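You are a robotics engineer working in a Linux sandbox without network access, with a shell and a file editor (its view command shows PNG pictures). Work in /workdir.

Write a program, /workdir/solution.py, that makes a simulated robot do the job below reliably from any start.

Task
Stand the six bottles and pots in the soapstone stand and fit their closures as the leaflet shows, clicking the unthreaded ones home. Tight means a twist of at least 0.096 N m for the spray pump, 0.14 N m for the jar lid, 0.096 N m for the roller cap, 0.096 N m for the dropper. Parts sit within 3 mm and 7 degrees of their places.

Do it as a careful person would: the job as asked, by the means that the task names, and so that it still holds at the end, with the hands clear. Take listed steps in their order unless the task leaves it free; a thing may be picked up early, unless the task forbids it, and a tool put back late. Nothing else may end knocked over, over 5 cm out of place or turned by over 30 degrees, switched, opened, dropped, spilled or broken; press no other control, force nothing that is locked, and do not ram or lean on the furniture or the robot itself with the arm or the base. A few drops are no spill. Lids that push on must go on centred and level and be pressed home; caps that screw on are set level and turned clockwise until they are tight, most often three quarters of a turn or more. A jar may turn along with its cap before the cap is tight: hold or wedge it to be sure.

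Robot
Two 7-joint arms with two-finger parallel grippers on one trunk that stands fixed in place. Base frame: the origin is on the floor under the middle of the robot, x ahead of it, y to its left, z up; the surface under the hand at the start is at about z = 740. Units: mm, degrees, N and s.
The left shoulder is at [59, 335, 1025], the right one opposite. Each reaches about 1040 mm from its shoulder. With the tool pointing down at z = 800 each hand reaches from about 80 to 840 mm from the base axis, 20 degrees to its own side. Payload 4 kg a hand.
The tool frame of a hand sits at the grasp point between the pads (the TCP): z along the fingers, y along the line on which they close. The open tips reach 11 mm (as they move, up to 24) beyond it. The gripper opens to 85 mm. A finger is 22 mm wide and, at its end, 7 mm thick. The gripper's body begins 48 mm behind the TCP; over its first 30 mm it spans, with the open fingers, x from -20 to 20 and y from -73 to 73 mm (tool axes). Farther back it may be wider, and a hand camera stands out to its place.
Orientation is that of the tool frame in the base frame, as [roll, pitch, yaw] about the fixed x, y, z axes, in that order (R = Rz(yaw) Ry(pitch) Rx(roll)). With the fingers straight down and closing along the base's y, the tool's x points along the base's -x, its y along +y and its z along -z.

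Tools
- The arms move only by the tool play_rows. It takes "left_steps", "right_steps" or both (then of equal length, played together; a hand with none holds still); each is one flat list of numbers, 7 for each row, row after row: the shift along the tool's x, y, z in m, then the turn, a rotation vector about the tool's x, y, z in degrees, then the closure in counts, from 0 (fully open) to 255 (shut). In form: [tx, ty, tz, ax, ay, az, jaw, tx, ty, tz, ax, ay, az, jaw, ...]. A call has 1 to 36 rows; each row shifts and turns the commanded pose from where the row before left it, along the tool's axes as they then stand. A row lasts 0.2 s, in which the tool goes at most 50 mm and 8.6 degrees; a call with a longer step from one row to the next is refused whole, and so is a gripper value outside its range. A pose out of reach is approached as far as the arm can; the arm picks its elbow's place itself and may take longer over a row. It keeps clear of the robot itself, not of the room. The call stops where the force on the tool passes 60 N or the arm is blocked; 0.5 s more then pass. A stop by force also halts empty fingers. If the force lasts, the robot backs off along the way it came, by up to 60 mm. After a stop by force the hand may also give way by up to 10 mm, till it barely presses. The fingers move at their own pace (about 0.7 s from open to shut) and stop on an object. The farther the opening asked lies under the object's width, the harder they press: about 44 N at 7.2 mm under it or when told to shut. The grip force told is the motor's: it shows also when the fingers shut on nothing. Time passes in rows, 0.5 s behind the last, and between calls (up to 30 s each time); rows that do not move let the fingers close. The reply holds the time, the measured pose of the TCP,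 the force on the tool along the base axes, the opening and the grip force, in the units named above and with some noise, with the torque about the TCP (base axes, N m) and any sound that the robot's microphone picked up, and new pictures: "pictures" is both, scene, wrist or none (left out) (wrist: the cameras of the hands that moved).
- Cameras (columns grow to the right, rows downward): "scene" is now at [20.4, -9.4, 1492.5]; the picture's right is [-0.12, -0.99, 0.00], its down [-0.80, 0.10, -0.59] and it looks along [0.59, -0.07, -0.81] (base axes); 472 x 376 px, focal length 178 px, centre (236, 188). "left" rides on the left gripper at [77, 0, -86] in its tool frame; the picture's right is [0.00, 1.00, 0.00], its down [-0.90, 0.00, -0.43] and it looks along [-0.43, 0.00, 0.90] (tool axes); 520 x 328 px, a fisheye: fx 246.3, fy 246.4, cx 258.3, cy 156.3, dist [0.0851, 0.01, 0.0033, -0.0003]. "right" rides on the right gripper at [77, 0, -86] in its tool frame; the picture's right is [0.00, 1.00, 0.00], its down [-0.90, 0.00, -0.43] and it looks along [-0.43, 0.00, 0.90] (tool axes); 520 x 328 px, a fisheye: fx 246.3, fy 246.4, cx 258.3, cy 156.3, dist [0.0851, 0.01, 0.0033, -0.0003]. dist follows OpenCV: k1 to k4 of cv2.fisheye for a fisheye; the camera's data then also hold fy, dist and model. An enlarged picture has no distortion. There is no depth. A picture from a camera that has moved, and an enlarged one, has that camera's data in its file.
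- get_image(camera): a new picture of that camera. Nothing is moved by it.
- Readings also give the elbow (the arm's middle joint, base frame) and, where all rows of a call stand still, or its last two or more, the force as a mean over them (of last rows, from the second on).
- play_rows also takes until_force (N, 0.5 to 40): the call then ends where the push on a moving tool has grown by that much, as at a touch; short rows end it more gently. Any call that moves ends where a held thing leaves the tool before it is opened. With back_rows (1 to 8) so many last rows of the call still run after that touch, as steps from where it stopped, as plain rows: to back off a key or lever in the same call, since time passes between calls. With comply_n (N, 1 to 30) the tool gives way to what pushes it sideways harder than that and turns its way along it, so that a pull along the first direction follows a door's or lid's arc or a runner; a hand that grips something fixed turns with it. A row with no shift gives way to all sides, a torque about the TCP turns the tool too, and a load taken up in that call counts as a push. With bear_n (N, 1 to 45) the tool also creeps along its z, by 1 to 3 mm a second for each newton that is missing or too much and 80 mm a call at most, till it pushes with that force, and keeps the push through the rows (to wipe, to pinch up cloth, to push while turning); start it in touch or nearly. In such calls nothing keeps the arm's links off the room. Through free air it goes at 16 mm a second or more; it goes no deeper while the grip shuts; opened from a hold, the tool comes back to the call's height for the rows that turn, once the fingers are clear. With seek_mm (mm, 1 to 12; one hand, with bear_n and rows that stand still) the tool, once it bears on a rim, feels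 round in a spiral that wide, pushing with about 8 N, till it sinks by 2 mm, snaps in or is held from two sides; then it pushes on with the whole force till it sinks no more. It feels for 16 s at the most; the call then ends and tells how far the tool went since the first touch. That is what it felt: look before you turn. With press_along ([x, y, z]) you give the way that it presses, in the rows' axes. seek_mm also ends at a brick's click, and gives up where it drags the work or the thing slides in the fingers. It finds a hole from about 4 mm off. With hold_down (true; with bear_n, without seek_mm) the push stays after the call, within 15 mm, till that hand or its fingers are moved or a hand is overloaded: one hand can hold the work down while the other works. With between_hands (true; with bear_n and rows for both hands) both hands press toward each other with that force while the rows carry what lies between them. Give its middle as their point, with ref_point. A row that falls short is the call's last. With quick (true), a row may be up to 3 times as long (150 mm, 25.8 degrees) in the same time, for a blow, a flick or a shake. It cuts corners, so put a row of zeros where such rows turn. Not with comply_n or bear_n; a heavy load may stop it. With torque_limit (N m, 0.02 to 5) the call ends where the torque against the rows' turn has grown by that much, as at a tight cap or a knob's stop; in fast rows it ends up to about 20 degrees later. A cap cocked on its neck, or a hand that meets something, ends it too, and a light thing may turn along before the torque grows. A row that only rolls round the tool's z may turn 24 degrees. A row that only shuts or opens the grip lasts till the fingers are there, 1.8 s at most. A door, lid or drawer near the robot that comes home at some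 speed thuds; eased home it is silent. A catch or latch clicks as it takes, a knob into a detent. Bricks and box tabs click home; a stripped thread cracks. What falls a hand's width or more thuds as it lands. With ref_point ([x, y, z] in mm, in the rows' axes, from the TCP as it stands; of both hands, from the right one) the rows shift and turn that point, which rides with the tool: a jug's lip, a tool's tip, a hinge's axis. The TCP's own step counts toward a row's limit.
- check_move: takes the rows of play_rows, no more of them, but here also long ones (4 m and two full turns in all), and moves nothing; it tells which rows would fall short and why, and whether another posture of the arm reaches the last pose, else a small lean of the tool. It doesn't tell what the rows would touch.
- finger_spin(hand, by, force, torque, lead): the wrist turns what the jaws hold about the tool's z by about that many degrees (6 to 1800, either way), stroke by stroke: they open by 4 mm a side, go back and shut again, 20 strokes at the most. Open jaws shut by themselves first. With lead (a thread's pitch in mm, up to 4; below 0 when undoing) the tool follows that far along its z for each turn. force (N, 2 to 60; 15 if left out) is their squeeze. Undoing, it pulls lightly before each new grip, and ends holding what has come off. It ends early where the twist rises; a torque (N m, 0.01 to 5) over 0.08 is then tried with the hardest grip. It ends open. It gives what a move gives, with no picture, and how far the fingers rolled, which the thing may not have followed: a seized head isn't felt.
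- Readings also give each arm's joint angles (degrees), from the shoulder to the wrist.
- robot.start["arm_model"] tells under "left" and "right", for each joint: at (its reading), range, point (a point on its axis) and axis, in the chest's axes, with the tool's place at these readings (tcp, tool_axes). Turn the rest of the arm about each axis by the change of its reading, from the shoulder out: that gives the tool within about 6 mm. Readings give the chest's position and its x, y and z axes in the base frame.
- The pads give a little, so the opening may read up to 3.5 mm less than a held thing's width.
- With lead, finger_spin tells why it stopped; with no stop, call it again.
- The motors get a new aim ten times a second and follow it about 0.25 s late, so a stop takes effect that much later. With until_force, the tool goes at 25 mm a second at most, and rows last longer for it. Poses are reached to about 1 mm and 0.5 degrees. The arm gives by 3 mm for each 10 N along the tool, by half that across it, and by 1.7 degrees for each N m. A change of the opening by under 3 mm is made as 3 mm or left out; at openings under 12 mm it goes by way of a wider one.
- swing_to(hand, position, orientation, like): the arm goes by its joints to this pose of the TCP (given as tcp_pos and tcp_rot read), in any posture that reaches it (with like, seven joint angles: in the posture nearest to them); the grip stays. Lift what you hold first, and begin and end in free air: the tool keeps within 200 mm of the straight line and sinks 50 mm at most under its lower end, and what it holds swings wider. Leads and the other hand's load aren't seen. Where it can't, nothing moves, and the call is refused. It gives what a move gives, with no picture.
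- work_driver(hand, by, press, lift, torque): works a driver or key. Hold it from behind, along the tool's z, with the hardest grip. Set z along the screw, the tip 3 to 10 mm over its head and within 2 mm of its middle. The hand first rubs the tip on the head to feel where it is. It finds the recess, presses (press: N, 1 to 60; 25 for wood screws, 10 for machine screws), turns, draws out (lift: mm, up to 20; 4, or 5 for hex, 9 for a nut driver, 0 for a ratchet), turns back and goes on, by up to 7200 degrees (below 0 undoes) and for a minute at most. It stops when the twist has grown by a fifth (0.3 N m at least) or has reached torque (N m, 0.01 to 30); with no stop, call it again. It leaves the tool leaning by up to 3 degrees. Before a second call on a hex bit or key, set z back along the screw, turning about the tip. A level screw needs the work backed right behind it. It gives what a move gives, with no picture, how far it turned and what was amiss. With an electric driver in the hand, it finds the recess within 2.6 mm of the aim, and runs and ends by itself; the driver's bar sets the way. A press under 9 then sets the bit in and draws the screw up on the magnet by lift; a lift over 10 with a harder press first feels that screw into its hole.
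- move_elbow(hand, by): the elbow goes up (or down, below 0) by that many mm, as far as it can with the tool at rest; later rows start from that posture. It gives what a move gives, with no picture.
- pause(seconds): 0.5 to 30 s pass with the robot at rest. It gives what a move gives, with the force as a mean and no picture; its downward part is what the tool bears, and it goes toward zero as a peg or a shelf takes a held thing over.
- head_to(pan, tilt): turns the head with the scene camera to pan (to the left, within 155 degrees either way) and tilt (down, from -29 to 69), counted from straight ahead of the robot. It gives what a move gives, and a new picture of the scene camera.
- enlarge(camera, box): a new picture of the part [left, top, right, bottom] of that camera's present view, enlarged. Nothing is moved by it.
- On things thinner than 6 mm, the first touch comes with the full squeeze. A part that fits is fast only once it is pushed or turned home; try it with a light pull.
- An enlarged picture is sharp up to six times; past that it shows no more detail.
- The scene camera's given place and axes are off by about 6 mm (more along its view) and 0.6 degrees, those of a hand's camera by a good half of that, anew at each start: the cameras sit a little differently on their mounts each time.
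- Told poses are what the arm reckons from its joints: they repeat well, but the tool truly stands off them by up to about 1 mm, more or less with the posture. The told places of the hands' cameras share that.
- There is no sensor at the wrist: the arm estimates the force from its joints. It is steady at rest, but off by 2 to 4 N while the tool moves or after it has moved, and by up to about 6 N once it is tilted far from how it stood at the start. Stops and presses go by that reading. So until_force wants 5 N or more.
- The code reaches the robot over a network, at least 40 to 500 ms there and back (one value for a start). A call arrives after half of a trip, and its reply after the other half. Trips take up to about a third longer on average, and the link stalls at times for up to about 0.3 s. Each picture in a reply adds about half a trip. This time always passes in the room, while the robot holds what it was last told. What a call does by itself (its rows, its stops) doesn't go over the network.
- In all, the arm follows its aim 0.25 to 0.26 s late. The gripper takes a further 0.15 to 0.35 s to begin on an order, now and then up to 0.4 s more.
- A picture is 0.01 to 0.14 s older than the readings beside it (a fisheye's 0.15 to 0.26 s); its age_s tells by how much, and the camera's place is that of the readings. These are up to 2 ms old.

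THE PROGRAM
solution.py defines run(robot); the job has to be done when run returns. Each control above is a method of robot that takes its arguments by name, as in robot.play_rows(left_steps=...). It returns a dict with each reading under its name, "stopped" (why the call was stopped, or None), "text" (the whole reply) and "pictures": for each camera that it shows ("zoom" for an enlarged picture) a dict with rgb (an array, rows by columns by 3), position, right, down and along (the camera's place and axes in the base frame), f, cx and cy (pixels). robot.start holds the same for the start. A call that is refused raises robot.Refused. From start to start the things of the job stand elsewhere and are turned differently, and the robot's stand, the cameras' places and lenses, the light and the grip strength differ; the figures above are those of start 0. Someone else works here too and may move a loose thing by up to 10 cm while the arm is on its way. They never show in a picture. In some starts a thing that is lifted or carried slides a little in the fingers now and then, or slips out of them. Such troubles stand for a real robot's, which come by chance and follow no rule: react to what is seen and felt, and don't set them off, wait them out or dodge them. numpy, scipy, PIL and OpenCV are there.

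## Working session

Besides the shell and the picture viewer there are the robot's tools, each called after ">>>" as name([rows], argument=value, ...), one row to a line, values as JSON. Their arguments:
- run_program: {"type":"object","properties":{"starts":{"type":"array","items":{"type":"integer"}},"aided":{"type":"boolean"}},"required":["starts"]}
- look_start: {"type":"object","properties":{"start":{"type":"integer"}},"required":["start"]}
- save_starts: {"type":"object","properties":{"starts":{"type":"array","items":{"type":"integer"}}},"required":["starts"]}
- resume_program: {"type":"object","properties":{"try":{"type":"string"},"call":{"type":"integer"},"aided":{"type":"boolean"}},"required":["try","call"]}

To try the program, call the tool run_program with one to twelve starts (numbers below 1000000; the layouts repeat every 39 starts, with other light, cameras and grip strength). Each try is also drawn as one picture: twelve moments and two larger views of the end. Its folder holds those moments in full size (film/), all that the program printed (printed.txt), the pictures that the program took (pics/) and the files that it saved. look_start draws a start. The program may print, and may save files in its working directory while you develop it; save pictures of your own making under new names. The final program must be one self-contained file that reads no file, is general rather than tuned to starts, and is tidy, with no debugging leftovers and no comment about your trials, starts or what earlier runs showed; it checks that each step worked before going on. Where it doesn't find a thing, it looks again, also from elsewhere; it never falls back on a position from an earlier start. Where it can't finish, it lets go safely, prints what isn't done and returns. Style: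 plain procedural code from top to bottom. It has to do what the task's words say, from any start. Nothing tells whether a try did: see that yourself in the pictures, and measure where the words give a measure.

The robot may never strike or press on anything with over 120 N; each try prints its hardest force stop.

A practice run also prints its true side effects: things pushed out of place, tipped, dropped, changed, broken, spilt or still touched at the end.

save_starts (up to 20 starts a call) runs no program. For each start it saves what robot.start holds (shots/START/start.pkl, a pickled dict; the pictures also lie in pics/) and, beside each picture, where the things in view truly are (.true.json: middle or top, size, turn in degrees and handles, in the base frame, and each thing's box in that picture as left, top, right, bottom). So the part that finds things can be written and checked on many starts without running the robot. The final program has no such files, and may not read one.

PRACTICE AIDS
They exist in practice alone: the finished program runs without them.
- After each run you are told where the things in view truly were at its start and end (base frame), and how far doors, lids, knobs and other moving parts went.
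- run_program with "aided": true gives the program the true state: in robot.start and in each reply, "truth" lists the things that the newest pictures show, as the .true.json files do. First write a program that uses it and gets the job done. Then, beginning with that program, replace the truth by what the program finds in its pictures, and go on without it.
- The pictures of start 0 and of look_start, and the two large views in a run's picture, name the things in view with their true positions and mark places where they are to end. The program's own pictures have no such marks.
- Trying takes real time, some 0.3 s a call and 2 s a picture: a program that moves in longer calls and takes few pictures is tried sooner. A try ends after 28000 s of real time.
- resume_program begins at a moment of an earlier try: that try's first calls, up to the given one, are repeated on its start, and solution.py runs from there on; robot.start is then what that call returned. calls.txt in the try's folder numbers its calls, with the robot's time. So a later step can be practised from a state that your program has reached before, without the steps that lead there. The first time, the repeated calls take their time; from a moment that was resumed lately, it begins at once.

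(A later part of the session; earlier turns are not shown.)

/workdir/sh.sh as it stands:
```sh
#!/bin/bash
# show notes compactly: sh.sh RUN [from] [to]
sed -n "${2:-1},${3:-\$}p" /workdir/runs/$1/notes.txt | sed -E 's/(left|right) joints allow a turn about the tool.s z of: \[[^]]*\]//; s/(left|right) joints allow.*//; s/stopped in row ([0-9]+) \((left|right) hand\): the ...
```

>>> run_program(starts=[65,68,70,74,76,77,42,43,59,61,63,49], aided=true)

```text
start 65: the program ran to its end; ended at 2420 s after 1288 calls; force stops 0; side effects: none; picture: runs/026_start65/film.png
truly, at the start (base frame, mm): soapstone stand middle [549.0, -91.0, 751.0], turned 89.0 degrees; rose water bottle middle [756.0, 301.0, 793.0], turned 44.0 degrees; roller bottle middle [526.0, 253.0, 786.0], turned 8.0 degrees; almond oil bottle middle [670.0, -511.0, 784.0], turned -82.0 degrees; cream jar middle [601.0, 265.0, 767.0], turned -151.0 degrees; kohl pot middle [684.0, -373.0, 770.0], turned -153.0 degrees; powder shaker middle [439.0, -433.0, 775.0], turned 13.0 degrees; inner disc middle [598.0, 176.0, 757.0], turned 146.0 degrees; spray pump middle [566.0, 389.0, 753.0], turned -92.0 degrees; spray nozzle middle [678.0, 141.0, 757.0], turned -164.0 degrees; spray cap middle [590.0, 107.0, 763.0], turned -101.0 degrees; jar lid middle [691.0, -23.0, 752.0], turned 23.0 degrees; roller ball insert middle [427.0, 146.0, 748.0], turned 57.0 degrees; roller cap middle [483.0, 173.0, 762.0], turned -48.0 degrees; dropper middle [574.0, -403.0, 762.0], turned -106.0 degrees; sifter middle [428.0, -535.0, 747.0], turned 78.0 degrees
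truly, at the end (base frame, mm): soapstone stand middle [549.0, -91.0, 751.0], turned 89.0 degrees; rose water bottle middle [510.0, -172.0, 793.0], turned 91.0 degrees; roller bottle middle [512.0, -90.0, 786.0], turned 88.0 degrees; almond oil bottle middle [514.0, -8.0, 784.0], turned 89.0 degrees; cream jar middle [578.0, -174.0, 767.0], turned 91.0 degrees; kohl pot middle [580.0, -91.0, 770.0], turned 89.0 degrees; powder shaker middle [582.0, -9.0, 781.0], turned 89.0 degrees; inner disc middle [578.0, -173.0, 787.0], turned 86.0 degrees; spray pump middle [510.0, -172.0, 808.0], turned -74.0 degrees; spray nozzle middle [510.0, -172.0, 855.0], turned 91.0 degrees; spray cap middle [510.0, -172.0, 853.0], turned -147.0 degrees; jar lid middle [578.0, -174.0, 787.0], turned -66.0 degrees; roller ball insert middle [512.0, -90.0, 826.0], turned 126.0 degrees; roller cap middle [512.0, -90.0, 826.0], turned 57.0 degrees; dropper middle [514.0, -8.0, 804.0], turned -80.0 degrees; shaker cap middle [582.0, -9.0, 814.0], turned 176.0 degrees
not done: [] 194 428

start 68: the program ran to its end; ended at 2828 s after 1592 calls; force stops 0; side effects: none; picture: runs/026_start68/film.png
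truly, at the start (base frame, mm): soapstone stand middle [567.0, -118.0, 751.0], turned -97.0 degrees; rose water bottle middle [647.0, 264.0, 793.0], turned -54.0 degrees; roller bottle middle [485.0, 82.0, 786.0], turned -25.0 degrees; almond oil bottle middle [744.0, -525.0, 784.0], turned 66.0 degrees; cream jar middle [575.0, 270.0, 767.0], turned -135.0 degrees; kohl pot middle [630.0, -426.0, 770.0], turned 3.0 degrees; powder shaker middle [495.0, -487.0, 781.0], turned 5.0 degrees; inner disc middle [635.0, 163.0, 757.0], turned 134.0 degrees; spray pump middle [766.0, 273.0, 762.0], turned 23.0 degrees; spray nozzle middle [739.0, 363.0, 747.0], turned -138.0 degrees; spray cap middle [673.0, 95.0, 763.0], turned -144.0 degrees; jar lid middle [700.0, -84.0, 752.0], turned -69.0 degrees; roller ball insert middle [526.0, 172.0, 758.0], turned 83.0 degrees; roller cap middle [437.0, 279.0, 752.0], turned 148.0 degrees; dropper middle [566.0, -498.0, 762.0], turned 161.0 degrees; sifter middle [421.0, -458.0, 747.0], turned -67.0 degrees
truly, at the end (base frame, mm): soapstone stand middle [567.0, -118.0, 751.0], turned -97.0 degrees; rose water bottle middle [614.0, -41.0, 793.0], turned -95.0 degrees; roller bottle middle [604.0, -121.0, 786.0], turned -98.0 degrees; almond oil bottle middle [594.0, -203.0, 784.0], turned -96.0 degrees; cream jar middle [546.0, -32.0, 767.0], turned 85.0 degrees; kohl pot middle [537.0, -114.0, 770.0], turned -96.0 degrees; powder shaker middle [527.0, -195.0, 781.0], turned -97.0 degrees; inner disc middle [546.0, -32.0, 787.0], turned 113.0 degrees; spray pump middle [614.0, -41.0, 808.0], turned 67.0 degrees; spray nozzle middle [614.0, -41.0, 855.0], turned -157.0 degrees; spray cap middle [614.0, -41.0, 853.0], turned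 -165.0 degrees; jar lid middle [546.0, -32.0, 787.0], turned -103.0 degrees; roller ball insert middle [604.0, -121.0, 826.0], turned 151.0 degrees; roller cap middle [604.0, -121.0, 826.0], turned 113.0 degrees; dropper middle [594.0, -203.0, 804.0], turned -91.0 degrees; shaker cap middle [527.0, -195.0, 814.0], turned 41.0 degrees
not done: [] 236 545

start 70: the program ran to its end; ended at 2717 s after 1384 calls; force stops 0; side effects: none; picture: runs/026_start70/film.png
truly, at the start (base frame, mm): soapstone stand middle [524.0, -114.0, 751.0], turned 1.0 degrees; rose water bottle middle [743.0, 140.0, 793.0], turned 19.0 degrees; roller bottle middle [498.0, 382.0, 753.0], turned -127.0 degrees; almond oil bottle middle [665.0, -456.0, 784.0], turned 51.0 degrees; cream jar middle [618.0, 285.0, 767.0], turned -117.0 degrees; kohl pot middle [706.0, -340.0, 770.0], turned 86.0 degrees; powder shaker middle [548.0, -370.0, 781.0], turned 118.0 degrees; inner disc middle [604.0, 206.0, 757.0], turned -64.0 degrees; spray pump middle [741.0, 234.0, 762.0], turned -68.0 degrees; spray nozzle middle [674.0, 117.0, 757.0], turned -99.0 degrees; spray cap middle [731.0, -78.0, 753.0], turned 150.0 degrees; jar lid middle [603.0, 70.0, 762.0], turned -131.0 degrees; roller ball insert middle [495.0, 133.0, 758.0], turned 74.0 degrees; roller cap middle [439.0, 293.0, 752.0], turned 112.0 degrees; dropper middle [595.0, -480.0, 763.0], turned 170.0 degrees; sifter middle [422.0, -477.0, 747.0], turned 43.0 degrees
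truly, at the end (base frame, mm): soapstone stand middle [524.0, -114.0, 751.0], turned 1.0 degrees; rose water bottle middle [441.0, -79.0, 793.0], turned 1.0 degrees; roller bottle middle [523.0, -77.0, 786.0], turned 1.0 degrees; almond oil bottle middle [606.0, -75.0, 784.0], turned 1.0 degrees; cream jar middle [443.0, -146.0, 767.0], turned -177.0 degrees; kohl pot middle [525.0, -145.0, 770.0], turned 1.0 degrees; powder shaker middle [607.0, -143.0, 781.0], turned 1.0 degrees; inner disc middle [443.0, -146.0, 787.0], turned -154.0 degrees; spray pump middle [441.0, -79.0, 808.0], turned 75.0 degrees; spray nozzle middle [441.0, -79.0, 855.0], turned -83.0 degrees; spray cap middle [441.0, -79.0, 853.0], turned -163.0 degrees; jar lid middle [443.0, -146.0, 787.0], turned 156.0 degrees; roller ball insert middle [523.0, -77.0, 826.0], turned 54.0 degrees; roller cap middle [523.0, -77.0, 826.0], turned 36.0 degrees; dropper middle [606.0, -75.0, 804.0], turned -66.0 degrees; sifter middle [607.0, -143.0, 813.0], turned 134.0 degrees
not done: [] 299 451

start 74: the program ran to its end; ended at 3178 s after 1505 calls; force stops 0; side effects: none; picture: runs/026_start74/film.png
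truly, at the start (base frame, mm): soapstone stand middle [546.0, -88.0, 751.0], turned 163.0 degrees; rose water bottle middle [754.0, 179.0, 793.0], turned -160.0 degrees; roller bottle middle [473.0, 163.0, 786.0], turned -39.0 degrees; almond oil bottle middle [659.0, -601.0, 756.0], turned 87.0 degrees; cream jar middle [569.0, 207.0, 767.0], turned -71.0 degrees; kohl pot middle [798.0, -384.0, 755.0], turned 75.0 degrees; powder shaker middle [548.0, -323.0, 781.0], turned -23.0 degrees; inner disc middle [643.0, 185.0, 757.0], turned 140.0 degrees; spray pump middle [561.0, 131.0, 762.0], turned 120.0 degrees; spray nozzle middle [743.0, 125.0, 757.0], turned -62.0 degrees; spray cap middle [555.0, 77.0, 763.0], turned 19.0 degrees; jar lid middle [737.0, -35.0, 752.0], turned -162.0 degrees; roller ball insert middle [502.0, 80.0, 758.0], turned -100.0 degrees; roller cap middle [485.0, 357.0, 752.0], turned 89.0 degrees; dropper middle [718.0, -544.0, 762.0], turned -103.0 degrees; sifter middle [528.0, -428.0, 757.0], turned 96.0 degrees
truly, at the end (base frame, mm): soapstone stand middle [546.0, -88.0, 751.0], turned 163.0 degrees; rose water bottle middle [614.0, -148.0, 793.0], turned 163.0 degrees; roller bottle middle [535.0, -124.0, 786.0], turned 163.0 degrees; almond oil bottle middle [456.0, -100.0, 784.0], turned 164.0 degrees; cream jar middle [634.0, -83.0, 767.0], turned -15.0 degrees; kohl pot middle [556.0, -58.0, 770.0], turned 161.0 degrees; powder shaker middle [476.0, -34.0, 781.0], turned 163.0 degrees; inner disc middle [634.0, -84.0, 787.0], turned 171.0 degrees; spray pump middle [614.0, -148.0, 808.0], turned 69.0 degrees; spray nozzle middle [614.0, -148.0, 855.0], turned -93.0 degrees; spray cap middle [614.0, -148.0, 853.0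], turned 18.0 degrees; jar lid middle [634.0, -83.0, 787.0], turned 63.0 degrees; roller ball insert middle [535.0, -124.0, 826.0], turned -58.0 degrees; roller cap middle [535.0, -124.0, 826.0], turned 100.0 degrees; dropper middle [456.0, -100.0, 804.0], turned -101.0 degrees; sifter middle [476.0, -34.0, 813.0], turned 153.0 degrees
not done: [] 257 384

start 76: the program ran to its end; ended at 2292 s after 1246 calls; force stops 0; side effects: none; picture: runs/026_start76/film.png
truly, at the start (base frame, mm): soapstone stand middle [579.0, -117.0, 751.0], turned 33.0 degrees; rose water bottle middle [741.0, 281.0, 793.0], turned -155.0 degrees; roller bottle middle [440.0, 180.0, 776.0], turned 77.0 degrees; almond oil bottle middle [663.0, -500.0, 784.0], turned -78.0 degrees; cream jar middle [626.0, 306.0, 767.0], turned 39.0 degrees; kohl pot middle [595.0, -344.0, 770.0], turned -42.0 degrees; powder shaker middle [490.0, -592.0, 770.0], turned -108.0 degrees; inner disc middle [590.0, 175.0, 757.0], turned 19.0 degrees; spray pump middle [673.0, 157.0, 762.0], turned -29.0 degrees; spray nozzle middle [685.0, 338.0, 747.0], turned 53.0 degrees; spray cap middle [753.0, 84.0, 763.0], turned -54.0 degrees; jar lid middle [649.0, 86.0, 762.0], turned -170.0 degrees; roller ball insert middle [500.0, 145.0, 758.0], turned -112.0 degrees; roller cap middle [418.0, 279.0, 752.0], turned 13.0 degrees; dropper middle [718.0, -498.0, 762.0], turned -29.0 degrees; sifter middle [406.0, -433.0, 747.0], turned -142.0 degrees
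truly, at the end (base frame, mm): soapstone stand middle [579.0, -117.0, 751.0], turned 33.0 degrees; rose water bottle middle [490.0, -130.0, 793.0], turned 33.0 degrees; roller bottle middle [558.0, -85.0, 786.0], turned 32.0 degrees; almond oil bottle middle [628.0, -42.0, 784.0], turned 33.0 degrees; cream jar middle [526.0, -187.0, 767.0], turned -55.0 degrees; kohl pot middle [596.0, -143.0, 770.0], turned 32.0 degrees; powder shaker middle [665.0, -98.0, 781.0], turned 33.0 degrees; inner disc middle [526.0, -188.0, 787.0], turned -52.0 degrees; spray pump middle [490.0, -130.0, 808.0], turned 48.0 degrees; spray nozzle middle [490.0, -130.0, 855.0], turned -95.0 degrees; spray cap middle [490.0, -130.0, 853.0], turned -8.0 degrees; jar lid middle [526.0, -187.0, 787.0], turned 88.0 degrees; roller ball insert middle [558.0, -85.0, 826.0], turned -79.0 degrees; roller cap middle [558.0, -85.0, 826.0], turned 95.0 degrees; dropper middle [628.0, -42.0, 804.0], turned -66.0 degrees; sifter middle [665.0, -98.0, 813.0], turned -34.0 degrees
not done: [] 192 381

start 77: the program ran to its end; ended at 3376 s after 1881 calls; force stops 0; side effects: none; picture: runs/026_start77/film.png
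truly, at the start (base frame, mm): soapstone stand middle [633.0, -62.0, 751.0], turned -90.0 degrees; rose water bottle middle [878.0, 160.0, 761.0], turned 73.0 degrees; roller bottle middle [488.0, 333.0, 776.0], turned 72.0 degrees; almond oil bottle middle [699.0, -393.0, 784.0], turned 124.0 degrees; cream jar middle [691.0, 364.0, 767.0], turned 17.0 degrees; kohl pot middle [795.0, -344.0, 770.0], turned 96.0 degrees; powder shaker middle [585.0, -473.0, 781.0], turned 84.0 degrees; inner disc middle [606.0, 217.0, 757.0], turned -25.0 degrees; spray pump middle [724.0, 216.0, 762.0], turned -41.0 degrees; spray nozzle middle [799.0, 282.0, 757.0], turned -174.0 degrees; spray cap middle [765.0, -140.0, 753.0], turned -112.0 degrees; jar lid middle [743.0, -41.0, 752.0], turned -83.0 degrees; roller ball insert middle [531.0, 236.0, 758.0], turned 32.0 degrees; roller cap middle [545.0, 153.0, 762.0], turned 112.0 degrees; dropper middle [726.0, -474.0, 763.0], turned -15.0 degrees; sifter middle [469.0, -370.0, 747.0], turned 22.0 degrees
truly, at the end (base frame, mm): soapstone stand middle [633.0, -62.0, 751.0], turned -90.0 degrees; rose water bottle middle [911.0, 173.0, 758.0], turned 53.0 degrees; roller bottle middle [670.0, -62.0, 786.0], turned -89.0 degrees; almond oil bottle middle [670.0, -144.0, 784.0], turned -89.0 degrees; cream jar middle [602.0, 20.0, 767.0], turned 2.0 degrees; kohl pot middle [602.0, -62.0, 770.0], turned -90.0 degrees; powder shaker middle [603.0, -143.0, 781.0], turned -90.0 degrees; inner disc middle [602.0, 20.0, 787.0], turned -69.0 degrees; spray pump middle [724.0, 216.0, 762.0], turned -41.0 degrees; spray nozzle middle [799.0, 282.0, 757.0], turned -174.0 degrees; spray cap middle [765.0, -140.0, 753.0], turned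 -112.0 degrees; jar lid middle [602.0, 20.0, 787.0], turned -143.0 degrees; roller ball insert middle [670.0, -62.0, 826.0], turned 146.0 degrees; roller cap middle [670.0, -62.0, 826.0], turned -121.0 degrees; dropper middle [670.0, -144.0, 804.0], turned -84.0 degrees; sifter middle [603.0, -143.0, 813.0], turned 81.0 degrees
not done: ['rose water bottle', 'spray pump', 'spray nozzle', 'spray cap'] 1721 414

start 42: the program ran to its end; ended at 2672 s after 1300 calls; force stops 0; side effects: none; picture: runs/026_start42/film.png
truly, at the start (base frame, mm): soapstone stand middle [659.0, -111.0, 751.0], turned 75.0 degrees; rose water bottle middle [677.0, 214.0, 793.0], turned 9.0 degrees; roller bottle middle [476.0, 232.0, 786.0], turned -163.0 degrees; almond oil bottle middle [590.0, -613.0, 756.0], turned -99.0 degrees; cream jar middle [592.0, 335.0, 765.0], turned -116.0 degrees; kohl pot middle [599.0, -336.0, 770.0], turned -147.0 degrees; powder shaker middle [517.0, -472.0, 781.0], turned -138.0 degrees; inner disc middle [730.0, 130.0, 757.0], turned -170.0 degrees; spray pump middle [558.0, 251.0, 762.0], turned -69.0 degrees; spray nozzle middle [743.0, 229.0, 757.0], turned -85.0 degrees; spray cap middle [676.0, 85.0, 763.0], turned 1.0 degrees; jar lid middle [613.0, 100.0, 762.0], turned -90.0 degrees; roller ball insert middle [547.0, 177.0, 758.0], turned 63.0 degrees; roller cap middle [547.0, 101.0, 762.0], turned 21.0 degrees; dropper middle [665.0, -510.0, 763.0], turned 162.0 degrees; sifter middle [451.0, -513.0, 751.0], turned -11.0 degrees
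truly, at the end (base frame, mm): soapstone stand middle [659.0, -111.0, 751.0], turned 75.0 degrees; rose water bottle middle [603.0, -181.0, 793.0], turned 74.0 degrees; roller bottle middle [624.0, -101.0, 786.0], turned 74.0 degrees; almond oil bottle middle [645.0, -23.0, 784.0], turned 75.0 degrees; cream jar middle [668.0, -198.0, 767.0], turned 167.0 degrees; kohl pot middle [690.0, -120.0, 770.0], turned 73.0 degrees; powder shaker middle [711.0, -40.0, 781.0], turned 75.0 degrees; inner disc middle [668.0, -198.0, 787.0], turned -115.0 degrees; spray pump middle [603.0, -181.0, 808.0], turned 107.0 degrees; spray nozzle middle [603.0, -181.0, 855.0], turned -40.0 degrees; spray cap middle [603.0, -181.0, 853.0], turned 30.0 degrees; jar lid middle [668.0, -198.0, 787.0], turned 121.0 degrees; roller ball insert middle [624.0, -101.0, 826.0], turned -93.0 degrees; roller cap middle [624.0, -101.0, 826.0], turned 28.0 degrees; dropper middle [645.0, -23.0, 804.0], turned -160.0 degrees; sifter middle [711.0, -40.0, 813.0], turned 37.0 degrees
not done: [] 267 356

start 43: the program ran to its end; ended at 3290 s after 1775 calls; force stops 0; side effects: none; picture: runs/026_start43/film.png
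truly, at the start (base frame, mm): soapstone stand middle [580.0, -101.0, 751.0], turned -89.0 degrees; rose water bottle middle [816.0, 201.0, 758.0], turned 84.0 degrees; roller bottle middle [432.0, 318.0, 776.0], turned -19.0 degrees; almond oil bottle middle [599.0, -604.0, 756.0], turned -100.0 degrees; cream jar middle [603.0, 194.0, 767.0], turned 138.0 degrees; kohl pot middle [761.0, -408.0, 770.0], turned -91.0 degrees; powder shaker middle [438.0, -417.0, 771.0], turned 32.0 degrees; inner disc middle [685.0, 202.0, 757.0], turned -10.0 degrees; spray pump middle [765.0, 268.0, 762.0], turned -57.0 degrees; spray nozzle middle [591.0, 361.0, 747.0], turned -64.0 degrees; spray cap middle [707.0, -8.0, 753.0], turned 39.0 degrees; jar lid middle [650.0, 104.0, 762.0], turned -176.0 degrees; roller ball insert middle [435.0, 262.0, 748.0], turned -64.0 degrees; roller cap middle [420.0, 193.0, 752.0], turned 176.0 degrees; dropper middle [683.0, -468.0, 763.0], turned -63.0 degrees; sifter middle [539.0, -417.0, 757.0], turned -94.0 degrees
truly, at the end (base frame, mm): soapstone stand middle [580.0, -101.0, 751.0], turned -89.0 degrees; rose water bottle middle [616.0, -18.0, 793.0], turned -89.0 degrees; roller bottle middle [617.0, -100.0, 786.0], turned -90.0 degrees; almond oil bottle middle [618.0, -182.0, 784.0], turned -87.0 degrees; cream jar middle [547.0, -19.0, 767.0], turned -177.0 degrees; kohl pot middle [548.0, -102.0, 770.0], turned -89.0 degrees; powder shaker middle [550.0, -184.0, 781.0], turned -89.0 degrees; inner disc middle [547.0, -20.0, 787.0], turned -66.0 degrees; spray pump middle [616.0, -18.0, 808.0], turned 106.0 degrees; spray nozzle middle [616.0, -18.0, 855.0], turned 144.0 degrees; spray cap middle [616.0, -18.0, 853.0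], turned 25.0 degrees; jar lid middle [547.0, -19.0, 787.0], turned -9.0 degrees; roller ball insert middle [617.0, -100.0, 826.0], turned 175.0 degrees; roller cap middle [617.0, -100.0, 826.0], turned 60.0 degrees; dropper middle [618.0, -182.0, 804.0], turned -78.0 degrees; sifter middle [550.0, -184.0, 813.0], turned -63.0 degrees
not done: [] 432 388

start 59: the program ran to its end; ended at 3029 s after 1629 calls; force stops 0; side effects: none; picture: runs/026_start59/film.png
truly, at the start (base frame, mm): soapstone stand middle [669.0, -109.0, 751.0], turned -3.0 degrees; rose water bottle middle [692.0, 329.0, 793.0], turned -77.0 degrees; roller bottle middle [481.0, 270.0, 776.0], turned 109.0 degrees; almond oil bottle middle [710.0, -421.0, 784.0], turned 147.0 degrees; cream jar middle [708.0, 163.0, 767.0], turned 74.0 degrees; kohl pot middle [765.0, -320.0, 770.0], turned 65.0 degrees; powder shaker middle [596.0, -268.0, 781.0], turned 36.0 degrees; inner disc middle [677.0, 265.0, 757.0], turned 6.0 degrees; spray pump middle [610.0, 264.0, 762.0], turned -144.0 degrees; spray nozzle middle [827.0, 194.0, 747.0], turned 90.0 degrees; spray cap middle [785.0, 140.0, 763.0], turned -122.0 degrees; jar lid middle [762.0, 60.0, 752.0], turned -162.0 degrees; roller ball insert middle [489.0, 194.0, 748.0], turned -51.0 degrees; roller cap middle [527.0, 399.0, 755.0], turned 92.0 degrees; dropper middle [614.0, -356.0, 762.0], turned -36.0 degrees; sifter middle [481.0, -448.0, 747.0], turned 109.0 degrees
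truly, at the end (base frame, mm): soapstone stand middle [669.0, -109.0, 751.0], turned -3.0 degrees; rose water bottle middle [589.0, -67.0, 793.0], turned -2.0 degrees; roller bottle middle [671.0, -72.0, 786.0], turned -4.0 degrees; almond oil bottle middle [753.0, -76.0, 784.0], turned -3.0 degrees; cream jar middle [586.0, -136.0, 767.0], turned 0.0 degrees; kohl pot middle [668.0, -139.0, 770.0], turned -2.0 degrees; powder shaker middle [750.0, -144.0, 781.0], turned -3.0 degrees; inner disc middle [587.0, -136.0, 787.0], turned -37.0 degrees; spray pump middle [589.0, -67.0, 808.0], turned 120.0 degrees; spray nozzle middle [589.0, -67.0, 855.0], turned -1.0 degrees; spray cap middle [589.0, -67.0, 853.0], turned -139.0 degrees; jar lid middle [586.0, -136.0, 787.0], turned 49.0 degrees; roller ball insert middle [671.0, -72.0, 826.0], turned -114.0 degrees; roller cap middle [671.0, -72.0, 826.0], turned 59.0 degrees; dropper middle [753.0, -76.0, 804.0], turned -102.0 degrees; sifter middle [750.0, -144.0, 813.0], turned -164.0 degrees
not done: [] 268 443

start 61: the program ran to its end; ended at 2894 s after 1549 calls; force stops 0; side effects: none; picture: runs/026_start61/film.png
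truly, at the start (base frame, mm): soapstone stand middle [514.0, -68.0, 751.0], turned 6.0 degrees; rose water bottle middle [758.0, 238.0, 793.0], turned 88.0 degrees; roller bottle middle [476.0, 113.0, 786.0], turned 101.0 degrees; almond oil bottle middle [769.0, -603.0, 756.0], turned 137.0 degrees; cream jar middle [606.0, 117.0, 767.0], turned -133.0 degrees; kohl pot middle [581.0, -396.0, 770.0], turned -29.0 degrees; powder shaker middle [470.0, -505.0, 781.0], turned 87.0 degrees; inner disc middle [590.0, 192.0, 757.0], turned 165.0 degrees; spray pump middle [650.0, 250.0, 762.0], turned 1.0 degrees; spray nozzle middle [696.0, 308.0, 757.0], turned -56.0 degrees; spray cap middle [686.0, -161.0, 753.0], turned 151.0 degrees; jar lid middle [712.0, -61.0, 752.0], turned 55.0 degrees; roller ball insert middle [450.0, 219.0, 748.0], turned 33.0 degrees; roller cap middle [434.0, 307.0, 755.0], turned -179.0 degrees; dropper middle [731.0, -441.0, 762.0], turned -111.0 degrees; sifter middle [459.0, -448.0, 755.0], turned -177.0 degrees
truly, at the end (base frame, mm): soapstone stand middle [514.0, -68.0, 751.0], turned 6.0 degrees; rose water bottle middle [429.0, -40.0, 793.0], turned 6.0 degrees; roller bottle middle [510.0, -31.0, 786.0], turned 5.0 degrees; almond oil bottle middle [592.0, -23.0, 784.0], turned 6.0 degrees; cream jar middle [436.0, -107.0, 767.0], turned -172.0 degrees; kohl pot middle [517.0, -99.0, 770.0], turned 6.0 degrees; powder shaker middle [599.0, -90.0, 781.0], turned 6.0 degrees; inner disc middle [435.0, -107.0, 787.0], turned 126.0 degrees; spray pump middle [429.0, -40.0, 808.0], turned 96.0 degrees; spray nozzle middle [429.0, -40.0, 855.0], turned -125.0 degrees; spray cap middle [429.0, -40.0, 853.0], turned -159.0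 degrees; jar lid middle [436.0, -107.0, 787.0], turned -14.0 degrees; roller ball insert middle [510.0, -31.0, 826.0], turned -8.0 degrees; roller cap middle [510.0, -31.0, 826.0], turned 13.0 degrees; dropper middle [592.0, -23.0, 804.0], turned -89.0 degrees; sifter middle [599.0, -90.0, 813.0], turned -22.0 degrees
not done: [] 449 440

start 63: the program ran to its end; ended at 3452 s after 1773 calls; force stops 0; side effects: none; picture: runs/026_start63/film.png
truly, at the start (base frame, mm): soapstone stand middle [572.0, -2.0, 751.0], turned 171.0 degrees; rose water bottle middle [618.0, 210.0, 793.0], turned 151.0 degrees; roller bottle middle [407.0, 380.0, 753.0], turned 108.0 degrees; almond oil bottle middle [555.0, -236.0, 784.0], turned 43.0 degrees; cream jar middle [555.0, 277.0, 767.0], turned 92.0 degrees; kohl pot middle [705.0, -235.0, 770.0], turned 74.0 degrees; powder shaker middle [471.0, -396.0, 781.0], turned -53.0 degrees; inner disc middle [728.0, 252.0, 757.0], turned 78.0 degrees; spray pump middle [675.0, 311.0, 762.0], turned 135.0 degrees; spray nozzle middle [670.0, 415.0, 757.0], turned 68.0 degrees; spray cap middle [563.0, 165.0, 763.0], turned 70.0 degrees; jar lid middle [702.0, 128.0, 757.0], turned 178.0 degrees; roller ball insert middle [441.0, 267.0, 748.0], turned 140.0 degrees; roller cap middle [520.0, 405.0, 762.0], turned -103.0 degrees; dropper middle [647.0, -421.0, 763.0], turned -139.0 degrees; sifter middle [487.0, -464.0, 751.0], turned 62.0 degrees
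truly, at the end (base frame, mm): soapstone stand middle [572.0, -2.0, 751.0], turned 171.0 degrees; rose water bottle middle [647.0, -53.0, 793.0], turned 170.0 degrees; roller bottle middle [566.0, -39.0, 786.0], turned 170.0 degrees; almond oil bottle middle [485.0, -26.0, 784.0], turned 172.0 degrees; cream jar middle [707.0, 132.0, 757.0], turned 2.0 degrees; kohl pot middle [577.0, 28.0, 770.0], turned 171.0 degrees; powder shaker middle [497.0, 42.0, 781.0], turned 170.0 degrees; inner disc middle [707.0, 132.0, 777.0], turned 54.0 degrees; spray pump middle [693.0, 353.0, 763.0], turned 15.0 degrees; spray nozzle middle [673.0, 427.0, 757.0], turned 70.0 degrees; spray cap middle [576.0, 173.0, 763.0], turned 72.0 degrees; jar lid middle [707.0, 132.0, 782.0], turned 164.0 degrees; roller ball insert middle [566.0, -39.0, 826.0], turned -45.0 degrees; roller cap middle [566.0, -39.0, 826.0], turned 119.0 degrees; dropper middle [485.0, -26.0, 804.0], turned -64.0 degrees; shaker cap middle [497.0, 42.0, 814.0], turned -80.0 degrees
not done: ['spray pump', 'spray nozzle', 'spray cap', 'jar lid'] 628 442

start 49: the program ran to its end; ended at 2980 s after 1426 calls; force stops 0; side effects: none; picture: runs/026_start49/film.png
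truly, at the start (base frame, mm): soapstone stand middle [643.0, -64.0, 751.0], turned 20.0 degrees; rose water bottle middle [714.0, 352.0, 793.0], turned 86.0 degrees; roller bottle middle [463.0, 215.0, 753.0], turned 90.0 degrees; almond oil bottle middle [781.0, -462.0, 784.0], turned -147.0 degrees; cream jar middle [647.0, 338.0, 767.0], turned 16.0 degrees; kohl pot middle [706.0, -359.0, 770.0], turned -66.0 degrees; powder shaker middle [527.0, -417.0, 781.0], turned 99.0 degrees; inner disc middle [631.0, 263.0, 757.0], turned -123.0 degrees; spray pump middle [814.0, 311.0, 762.0], turned 3.0 degrees; spray nozzle middle [601.0, 209.0, 757.0], turned 165.0 degrees; spray cap middle [631.0, 94.0, 753.0], turned -2.0 degrees; jar lid middle [783.0, 124.0, 762.0], turned -80.0 degrees; roller ball insert middle [557.0, 195.0, 758.0], turned 42.0 degrees; roller cap middle [557.0, 352.0, 762.0], turned 161.0 degrees; dropper middle [713.0, -430.0, 763.0], turned -176.0 degrees; sifter middle [506.0, -494.0, 753.0], turned -105.0 degrees
truly, at the end (base frame, mm): soapstone stand middle [643.0, -64.0, 751.0], turned 20.0 degrees; rose water bottle middle [554.0, -57.0, 793.0], turned 19.0 degrees; roller bottle middle [630.0, -30.0, 786.0], turned 21.0 degrees; almond oil bottle middle [708.0, -1.0, 784.0], turned 21.0 degrees; cream jar middle [577.0, -121.0, 767.0], turned 24.0 degrees; kohl pot middle [654.0, -93.0, 770.0], turned 18.0 degrees; powder shaker middle [731.0, -64.0, 781.0], turned 20.0 degrees; inner disc middle [577.0, -122.0, 787.0], turned -158.0 degrees; spray pump middle [554.0, -57.0, 808.0], turned 80.0 degrees; spray nozzle middle [554.0, -57.0, 855.0], turned 110.0 degrees; spray cap middle [554.0, -57.0, 853.0], turned -12.0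 degrees; jar lid middle [577.0, -121.0, 787.0], turned 139.0 degrees; roller ball insert middle [630.0, -30.0, 826.0], turned 94.0 degrees; roller cap middle [630.0, -30.0, 826.0], turned -84.0 degrees; dropper middle [708.0, -1.0, 804.0], turned 177.0 degrees; sifter middle [731.0, -64.0, 813.0], turned -77.0 degrees
not done: [] 316 431
```

```bash
cd /workdir && for s in 65 68 70 74 76 77 42 43 59 61 63 49; do echo "== $s"; cut -c1-140 runs/026_start$s/setbacks.txt 2>/dev/null | awk '{$1=$1};1' | sort -k3 | uniq -f2 -c | sort -k2 -n | head -12; done
```

```text
== 65
== 68
      1 240 326.0 ("the left hand can't reach [440. 336. 979.]",)
      1 240 326.0 ("the left hand can't reach [580. 336. 979.]",)
      1 240 326.0 ("the left hand can't reach [700. 336. 979.]",)
      1 256 361.7 ("the right hand can't look at [ 744. -525. 784.]",)
      1 269 381.9 ('the right hand did not get there: stopped (right hand): the held thing left the tool; the commanded pose is now the measured one
      1 448 675.8 ('the powder shaker is not where it was',)
      1 625 968.7 ('the cream jar does not go in',)
      1 829 1397.9 ('the left hand did not get there: stopped (left hand): the held thing left the tool; the commanded pose is now the measured one'
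      2 1109 1835.6 ('swing_to was refused: it found no way there; nothing moved',)
== 70
      2 761 1372.6 ('swing_to was refused: it found no way there; nothing moved',)
== 74
      1 327 637.8 ("the left hand can't look at [754. 180. 793.]",)
      3 1295 2809.3 ('swing_to was refused: it found no way there; nothing moved',)
      1 1375 2959.2 ('the right hand did not get there: stopped (right hand): the held thing left the tool; the commanded pose is now the measured o
== 76
      1 766 1320.6 ('swing_to was refused: it found no way there; nothing moved',)
== 77
      1 408 703.6 ("the left hand can't reach [748. -40. 979.]",)
      1 528 820.6 ("the left hand can't reach [488. 384. 979.]",)
      1 528 820.6 ("the left hand can't reach [628. 384. 979.]",)
      1 528 820.6 ("the left hand can't reach [748. 384. 979.]",)
      1 675 976.9 ('the rose water bottle is nowhere to be seen',)
      2 1056 1873.3 ('there is no way to grip the rose water bottle',)
      1 1123 1979.4 ("the right hand can't look at [ 796. -345. 770.]",)
== 42
== 43
      1 234 335.4 ("the left hand can't reach [439. 332. 979.]",)
      1 234 335.4 ("the left hand can't reach [579. 332. 979.]",)
      1 234 335.4 ("the left hand can't reach [699. 332. 979.]",)
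      1 426 686.2 ('the rose water bottle is not where it was',)
      3 1253 2332.9 ('swing_to was refused: it found no way there; nothing moved',)
      1 1645 3130.7 ("the left hand can't reach [699. -93. 979.]",)
== 59
      1 279 477.5 ('the left hand did not get there: stopped (left hand): the held thing left the tool; the commanded pose is now the measured one',
      2 446 771.1 ('the right hand did not get there: stopped in row 2 (right hand): the held thing left the tool; the commanded pose is now the mea
      1 1064 1893.9 ('the roller ball insert does not go in',)
      1 1497 2826.7 ('swing_to was refused: it found no way there; nothing moved',)
== 61
      2 211 354.6 ('swing_to was refused: it found no way there; nothing moved',)
      1 328 544.3 ("the left hand can't look at [756. 238. 793.]",)
      1 811 1456.3 ('the roller ball insert does not go in',)
== 63
      3 557 1071.5 ('the fingers met something on the way to the spray pump',)
      3 1178 2371.4 ('the jar lid does not go in',)
      1 1472 2929.1 ('there is no way to grip the kohl stick',)
      1 1565 3090.8 ('the right hand did not get there: stopped (right hand): the held thing left the tool; the commanded pose is now the measured o
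== 49
      2 1244 2665.6 ('swing_to was refused: it found no way there; nothing moved',)
```

```bash
cd /workdir && W=170 ./sh.sh 026_start63 | sed -n 1,125p
```

```text
149 236s v66 missing ()
161 281s v70 inspect almond oil bottle 0.58 <[554.9 -236. 748.2] t0.1> (0.58 0.58)
161 281s v70 label almond oil bottle [0.65 nan 0. 0. ]
161 281s v70 plan almond oil bottle r c1.1 w32 pl13 pick0 put0 tipz17 None
165 289s v71 last look almond oil bottle 0.46 [-0.31 -0.08 -0.02] [-0.05 -0. 0.05]
166 292s v71 arrive [0.65 -0.55 0.42] [-0.09 0.01 -0.23]
167 294s v71 grip almond oil bottle 32.00 32.00 18.80 (1.10 0.90 1.20)
170 297s v72 hold almond oil bottle 0.39 0.39 [-0.07 -0.1 -0.21] [-0.12 0.09 -0.01] 32.00
176 310s v73 hold almond oil bottle 0.27 0.27 [0.33 -0.16 -0.1 ] [-0.1 0.37 -0.02] 32.00
176 310s v73 seat almond oil bottle (0.89 0.21) [0.19 -0.43 0.04] [0. -0. 0.05]
178 317s v73 down [0.52 0.44 0.01] [0.8 -0.1 1.2] 32.00 False
190 333s v76 seated almond oil bottle 0.58 (0.59 -0.45 0.58) 1.06
190 333s v76 label almond oil bottle [0.72 0.03 0.01 0.02]
190 333s v76 TRUE almond oil bottle (485.00 -25.00 784.00) (750.00 818.00) 0 seat 0.00
204 361s v80 inspect roller bottle 0.70 <[442.3 390.7 753.1] t89.9> (0.70 0.70)
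204 361s v80 plan roller bottle l c4.6 w26 pl13 pick0 put0 tipz35
208 403s v81 last look roller bottle 0.60 [-0.09 0.36 -0.04] [0.01 -0.12 0.02]
209 406s v81 arrive [0.05 0.59 0.6 ] [0.08 -0.01 0.29]
210 408s v81 grip roller bottle 26.00 26.00 18.10 (1.40 -0.90 -1.00)
213 410s v82 hold roller bottle 0.50 0.50 [-0.06 -0.28 -0.34] [-0.03 0.12 -0.13] 26.00
219 424s v83 hold roller bottle 0.48 0.48 [0.08 -0.17 -0.24] [0. -0.11 -0.01] 26.00
221 430s v83 put down 12.51 [-0.06 0.27 0.51]
235 451s v87 inspect roller bottle 0.60 <[367.5 107.2 753.4] t89.9> (0.60 0.60)
235 451s v87 plan roller bottle r c7.7 w26 pl13 pick40 put50 tipz26
242 474s v88 last look roller bottle 0.51 [-0.77 0.67 -0.12] [-0.07 -0.01 0.01]
243 478s v88 arrive [0.15 0.39 0.22] [0.14 -0.03 0.13]
244 479s v88 grip roller bottle 26.00 26.00 18.10 (0.90 -0.80 -2.10)
247 482s v89 hold roller bottle 0.40 0.40 [0.03 -0.5 0.62] [0.08 0.11 -0.21] 26.00
254 498s v90 hold roller bottle 0.45 0.45 [-0.57 -0.15 1.37] [0.03 0.34 -0.07] 26.00
256 504s v90 put down 10.47 [0.8 -0.48 -1.53]
273 529s v94 inspect roller bottle 0.59 <[381.9 154.6 738.5] t0.0> (0.59 0.59)
273 529s v94 label roller bottle [0. 0. 0. 0.68]
273 529s v94 plan roller bottle l c1.7 w26 pl13 pick10 put10 tipz20 None
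280 544s v95 last look roller bottle 0.45 [1.19 -0.17 0.08] [-0.22 -0.03 -0.05]
281 548s v95 arrive [0.71 -0.13 0.36] [-0.14 -0.21 -0.04]
282 550s v95 grip roller bottle 26.00 26.00 18.40 (-1.40 0.10 -0.40)
285 552s v96 hold roller bottle 0.33 0.33 [-0.26 -0.27 -0.43] [-0.17 -0.08 0.03] 26.00
291 568s v97 hold roller bottle 0.47 0.47 [-0.07 0.02 -0.51] [-0.19 0.37 0.05] 26.00
291 568s v97 seat roller bottle (0.59 0.33) [0.63 -1.5 0.07] [0. 0. -0.22]
293 573s v97 down [0.46 0.19 11.63] [0.1 2.1 0.9] 26.00 False
296 576s v98 hold roller bottle 0.45 0.45 [-0.1 -0.08 -0.62] [-0.12 0.52 0.03] 26.00
296 576s v98 seat roller bottle (0.49 0.26) [0.07 -0.36 0.04] [0. 0. -0.08]
298 582s v98 down [-0.19 0.63 1.31] [1.3 0.2 1.2] 26.00 False
312 604s v101 seated roller bottle 0.62 (1.09 2.12 0.01) 0.11
312 604s v101 label roller bottle [0.77 0. 0. nan]
312 604s v101 TRUE roller bottle (566.00 -39.00 786.00) (750.00 822.00) 0 seat 0.00
328 637s v105 inspect rose water bottle 0.71 <[618.9 209.8 750.2] t0.3> (0.71 0.71)
328 637s v105 label rose water bottle [0. 0.49 0. nan]
328 637s v105 plan rose water bottle l c0.8 w36 pl13 pick10 put10 tipz25 None
334 647s v106 last look rose water bottle 0.58 [-0.17 0.24 0.03] [-0.15 -0.07 0.03]
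335 651s v106 arrive [0.45 0.69 -0.18] [-0.33 0.12 -0.26]
336 653s v106 grip rose water bottle 36.00 36.00 18.50 (-1.50 0.40 0.40)
339 655s v107 hold rose water bottle 0.46 0.46 [0.05 0.12 0.67] [0.05 -0.41 -0. ] 36.00
344 665s v108 hold rose water bottle 0.50 0.50 [-0.1 0.11 0.65] [0.11 -0.76 -0.03] 36.00
344 665s v108 seat rose water bottle (0.65 0.31) [0.42 0.62 0.01] [0. 0. 0.09]
346 671s v108 down [-0.03 -0.02 1.46] [-0.1 0.1 2.3] 36.00 False
359 695s v111 seated rose water bottle 0.58 (1.20 -0.40 0.49) 1.04
365 709s v113 label rose water bottle [0.6 0. 0. 0. ]
365 709s v113 TRUE rose water bottle (647.00 -53.00 793.00) (750.00 836.00) 0 seat 0.00
377 728s v117 inspect powder shaker 0.79 <[471.2 -395.9 748.2] t0.1> (0.79 0.79)
377 728s v117 label powder shaker [0. 0. 0. 0.63]
377 728s v117 plan powder shaker r c2.0 w42 pl13 pick10 put10 tipz21 None
383 738s v118 last look powder shaker 0.80 [-0.25 0.23 0.12] [0.16 0.06 0.01]
384 742s v118 arrive [-0.2 -0.46 -0. ] [0.15 0. 0.16]
385 743s v118 grip powder shaker 42.00 42.00 18.70 (1.20 0.20 1.20)
388 746s v119 hold powder shaker 0.71 0.71 [0.29 -0.11 0.26] [0.07 -0.43 -0.02] 42.00
395 767s v120 hold powder shaker 0.63 0.63 [0.36 -0.37 -0.17] [-0.08 -0.54 -0.06] 42.00
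395 767s v120 seat powder shaker (0.94 0.22) [-1.54 1.49 0.06] [-0. -0. 0.09]
397 774s v120 down [0.19 0.68 0.35] [1.5 -0.4 -0.8] 42.00 False
411 793s v123 seated powder shaker 0.69 (0.10 -0.42 0.88) -0.53
411 793s v123 label powder shaker [0.9 0. 0. 0. ]
411 793s v123 TRUE powder shaker (496.00 42.00 781.00) (750.00 812.00) 0 seat 0.00
425 813s v127 inspect kohl pot 0.38 <[704.9 -234.5 747.7] t0.6> (0.38 0.38)
425 813s v127 label kohl pot [0.03 0.98 0.02 0. ]
425 813s v127 plan kohl pot r c5.4 w15 pl13 pick11 put10 tipz33 None
429 823s v128 last look kohl pot 0.55 [0.14 0.02 -0.05] [-0.01 0.09 0.09]
430 827s v128 arrive [-0.4 -0.24 0.76] [0.13 0.15 -0.08]
431 828s v128 grip kohl pot 15.40 15.60 38.10 (-0.70 0.70 2.90)
435 832s v129 hold kohl pot 0.29 0.29 [0.45 -0.11 0.3 ] [-0.01 -0.23 0.02] 15.60
440 845s v130 hold kohl pot 0.30 0.30 [0.65 -0.16 0.51] [0. -0.28 0.02] 15.60
440 845s v130 seat kohl pot (0.85 0.18) [-0.06 -0.93 -0.01] [0. -0. 0.05]
442 850s v130 down [0.15 0.41 7.36] [0.4 1. -1.2] 15.60 False
445 853s v131 hold kohl pot 0.27 0.27 [0.72 -0.13 0.52] [-0.02 -0.16 0.01] 15.60
445 853s v131 seat kohl pot (0.89 0.15) [-0.06 -0.18 -0.01] [0. -0. 0.01]
447 859s v131 down [0.5 0.72 -0.83] [0.1 0.8 3.2] 15.60 False
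459 874s v134 seated kohl pot 0.51 (1.06 -0.68 0.84) 0.19
467 886s v136 label kohl pot [0.92 0.29 0.24 nan]
467 886s v136 TRUE kohl pot (577.00 28.00 770.00) (750.00 790.00) 0 seat 0.00
482 911s v140 inspect cream jar 0.75 <[555.6 277.3 749.5] t0.2> (0.75 0.75)
482 911s v140 plan cream jar l c4.6 w42 pl13 pick0 put0 tipz25 None
486 918s v141 last look cream jar 0.67 [-0.01 0.09 -0.06] [-0.04 0.08 0.2 ]
487 922s v141 arrive [-1. -0.45 0.84] [-0.12 -0.27 -0.17]
488 924s v141 grip cream jar 42.40 41.20 18.40 (0.50 0.70 0.80)
491 926s v142 hold cream jar 0.70 0.70 [0.06 -0.05 -0.05] [-0.01 -0.33 -0.04] 41.20
497 941s v143 hold cream jar 0.80 0.80 [-0.38 -0.67 0.07] [-0.11 -0.73 -0.06] 41.20
497 941s v143 seat cream jar (0.92 0.25) [2.44 1.15 0.01] [-0. 0. 0.05]
499 946s v143 down [-0.12 -0.37 11.75] [0.5 1.2 -0.3] 41.20 False
502 949s v144 hold cream jar 0.82 0.82 [-0.24 -0.51 -0.01] [-0.1 -0.8 -0.05] 41.20
502 949s v144 seat cream jar (0.91 0.22) [-0.14 0.05 0. ] [-0. 0. 0.]
504 954s v144 down [-0.15 -0.47 11.43] [1.5 0.8 -0.4] 41.20 False
507 956s v145 hold cream jar 0.83 0.83 [-0.35 -0.44 -0.19] [-0.09 -1.15 -0.04] 41.20
507 956s v145 seat cream jar (0.91 0.22) [0.07 -0.06 0. ] [-0. 0. -0.02]
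510 963s v145 down [-0.34 -0.24 1.52] [-0.3 0.2 -1.1] 41.20 False
521 977s v148 seated cream jar 0.72 (0.25 1.16 0.48) 90.31
521 977s v148 TRUE cream jar (658.00 15.00 767.00) (750.00 784.00) 0 seat 0.00
533 994s v152 inspect spray pump 0.66 <[642.2 344.8 762.9] t89.6> (0.66 0.66)
533 994s v152 plan spray pump None
533 994s v152 plan spray pump nudge l [0. 42. 0.] lean 20
538 1038s v152 nudged spray pump False [0. 42. 0.] [0.23 43.83 1.79]
551 1053s v156 inspect spray pump 0.57 <[680. 402.5 764.3] t90.2> (-0.38 0.57)
551 1053s v156 plan spray pump l c2.0 w26 pl13 pick15 put15 tipz72
556 1068s v157 last look spray pump 0.60 [-0.11 0.03 -0.06] [-0.03 0.02 0. ]
559 1075s v157 SETBACK spray pump the fingers met something on the way to the spray pump
559 1075s v157 PRINT Setback: the fingers met something on the way to the spray pump.
570 1096s v160 stand 0.44 <[573.1 -2. 761.3] t0.0> <[573.9 -0.8 761.2] t0.0>
582 1123s v164 inspect spray pump 0.71 <[680.2 402.1 763.7] t90.1> (0.70 0.71)
582 1123s v164 plan spray pump l c11.1 w26 pl13 pick15 put15 tipz72
586 1135s v165 last look spray pump 0.61 [-0.09 0.16 0.01] [0.05 -0. -0. ]
589 1142s v165 SETBACK spray pump the fingers met something on the way to the spray pump
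589 1142s v165 PRINT Setback: the fingers met something on the way to the spray pump.
600 1165s v168 stand 0.45 <[573.1 -2.2 761.4] t0.0> <[573.9 -0.8 761.2] t0.0>
613 1195s v172 inspect spray pump 0.58 <[681.1 399.8 763.6] t90.1> (0.58 0.58)
613 1195s v172 plan spray pump l c19.1 w26 pl13 pick15 put15 tipz72
617 1208s v173 last look spray pump 0.59 [0.06 -0.44 -0.04] [0.09 -0.03 0. ]
620 1215s v173 SETBACK spray pump the fingers met something on the way to the spray pump
```

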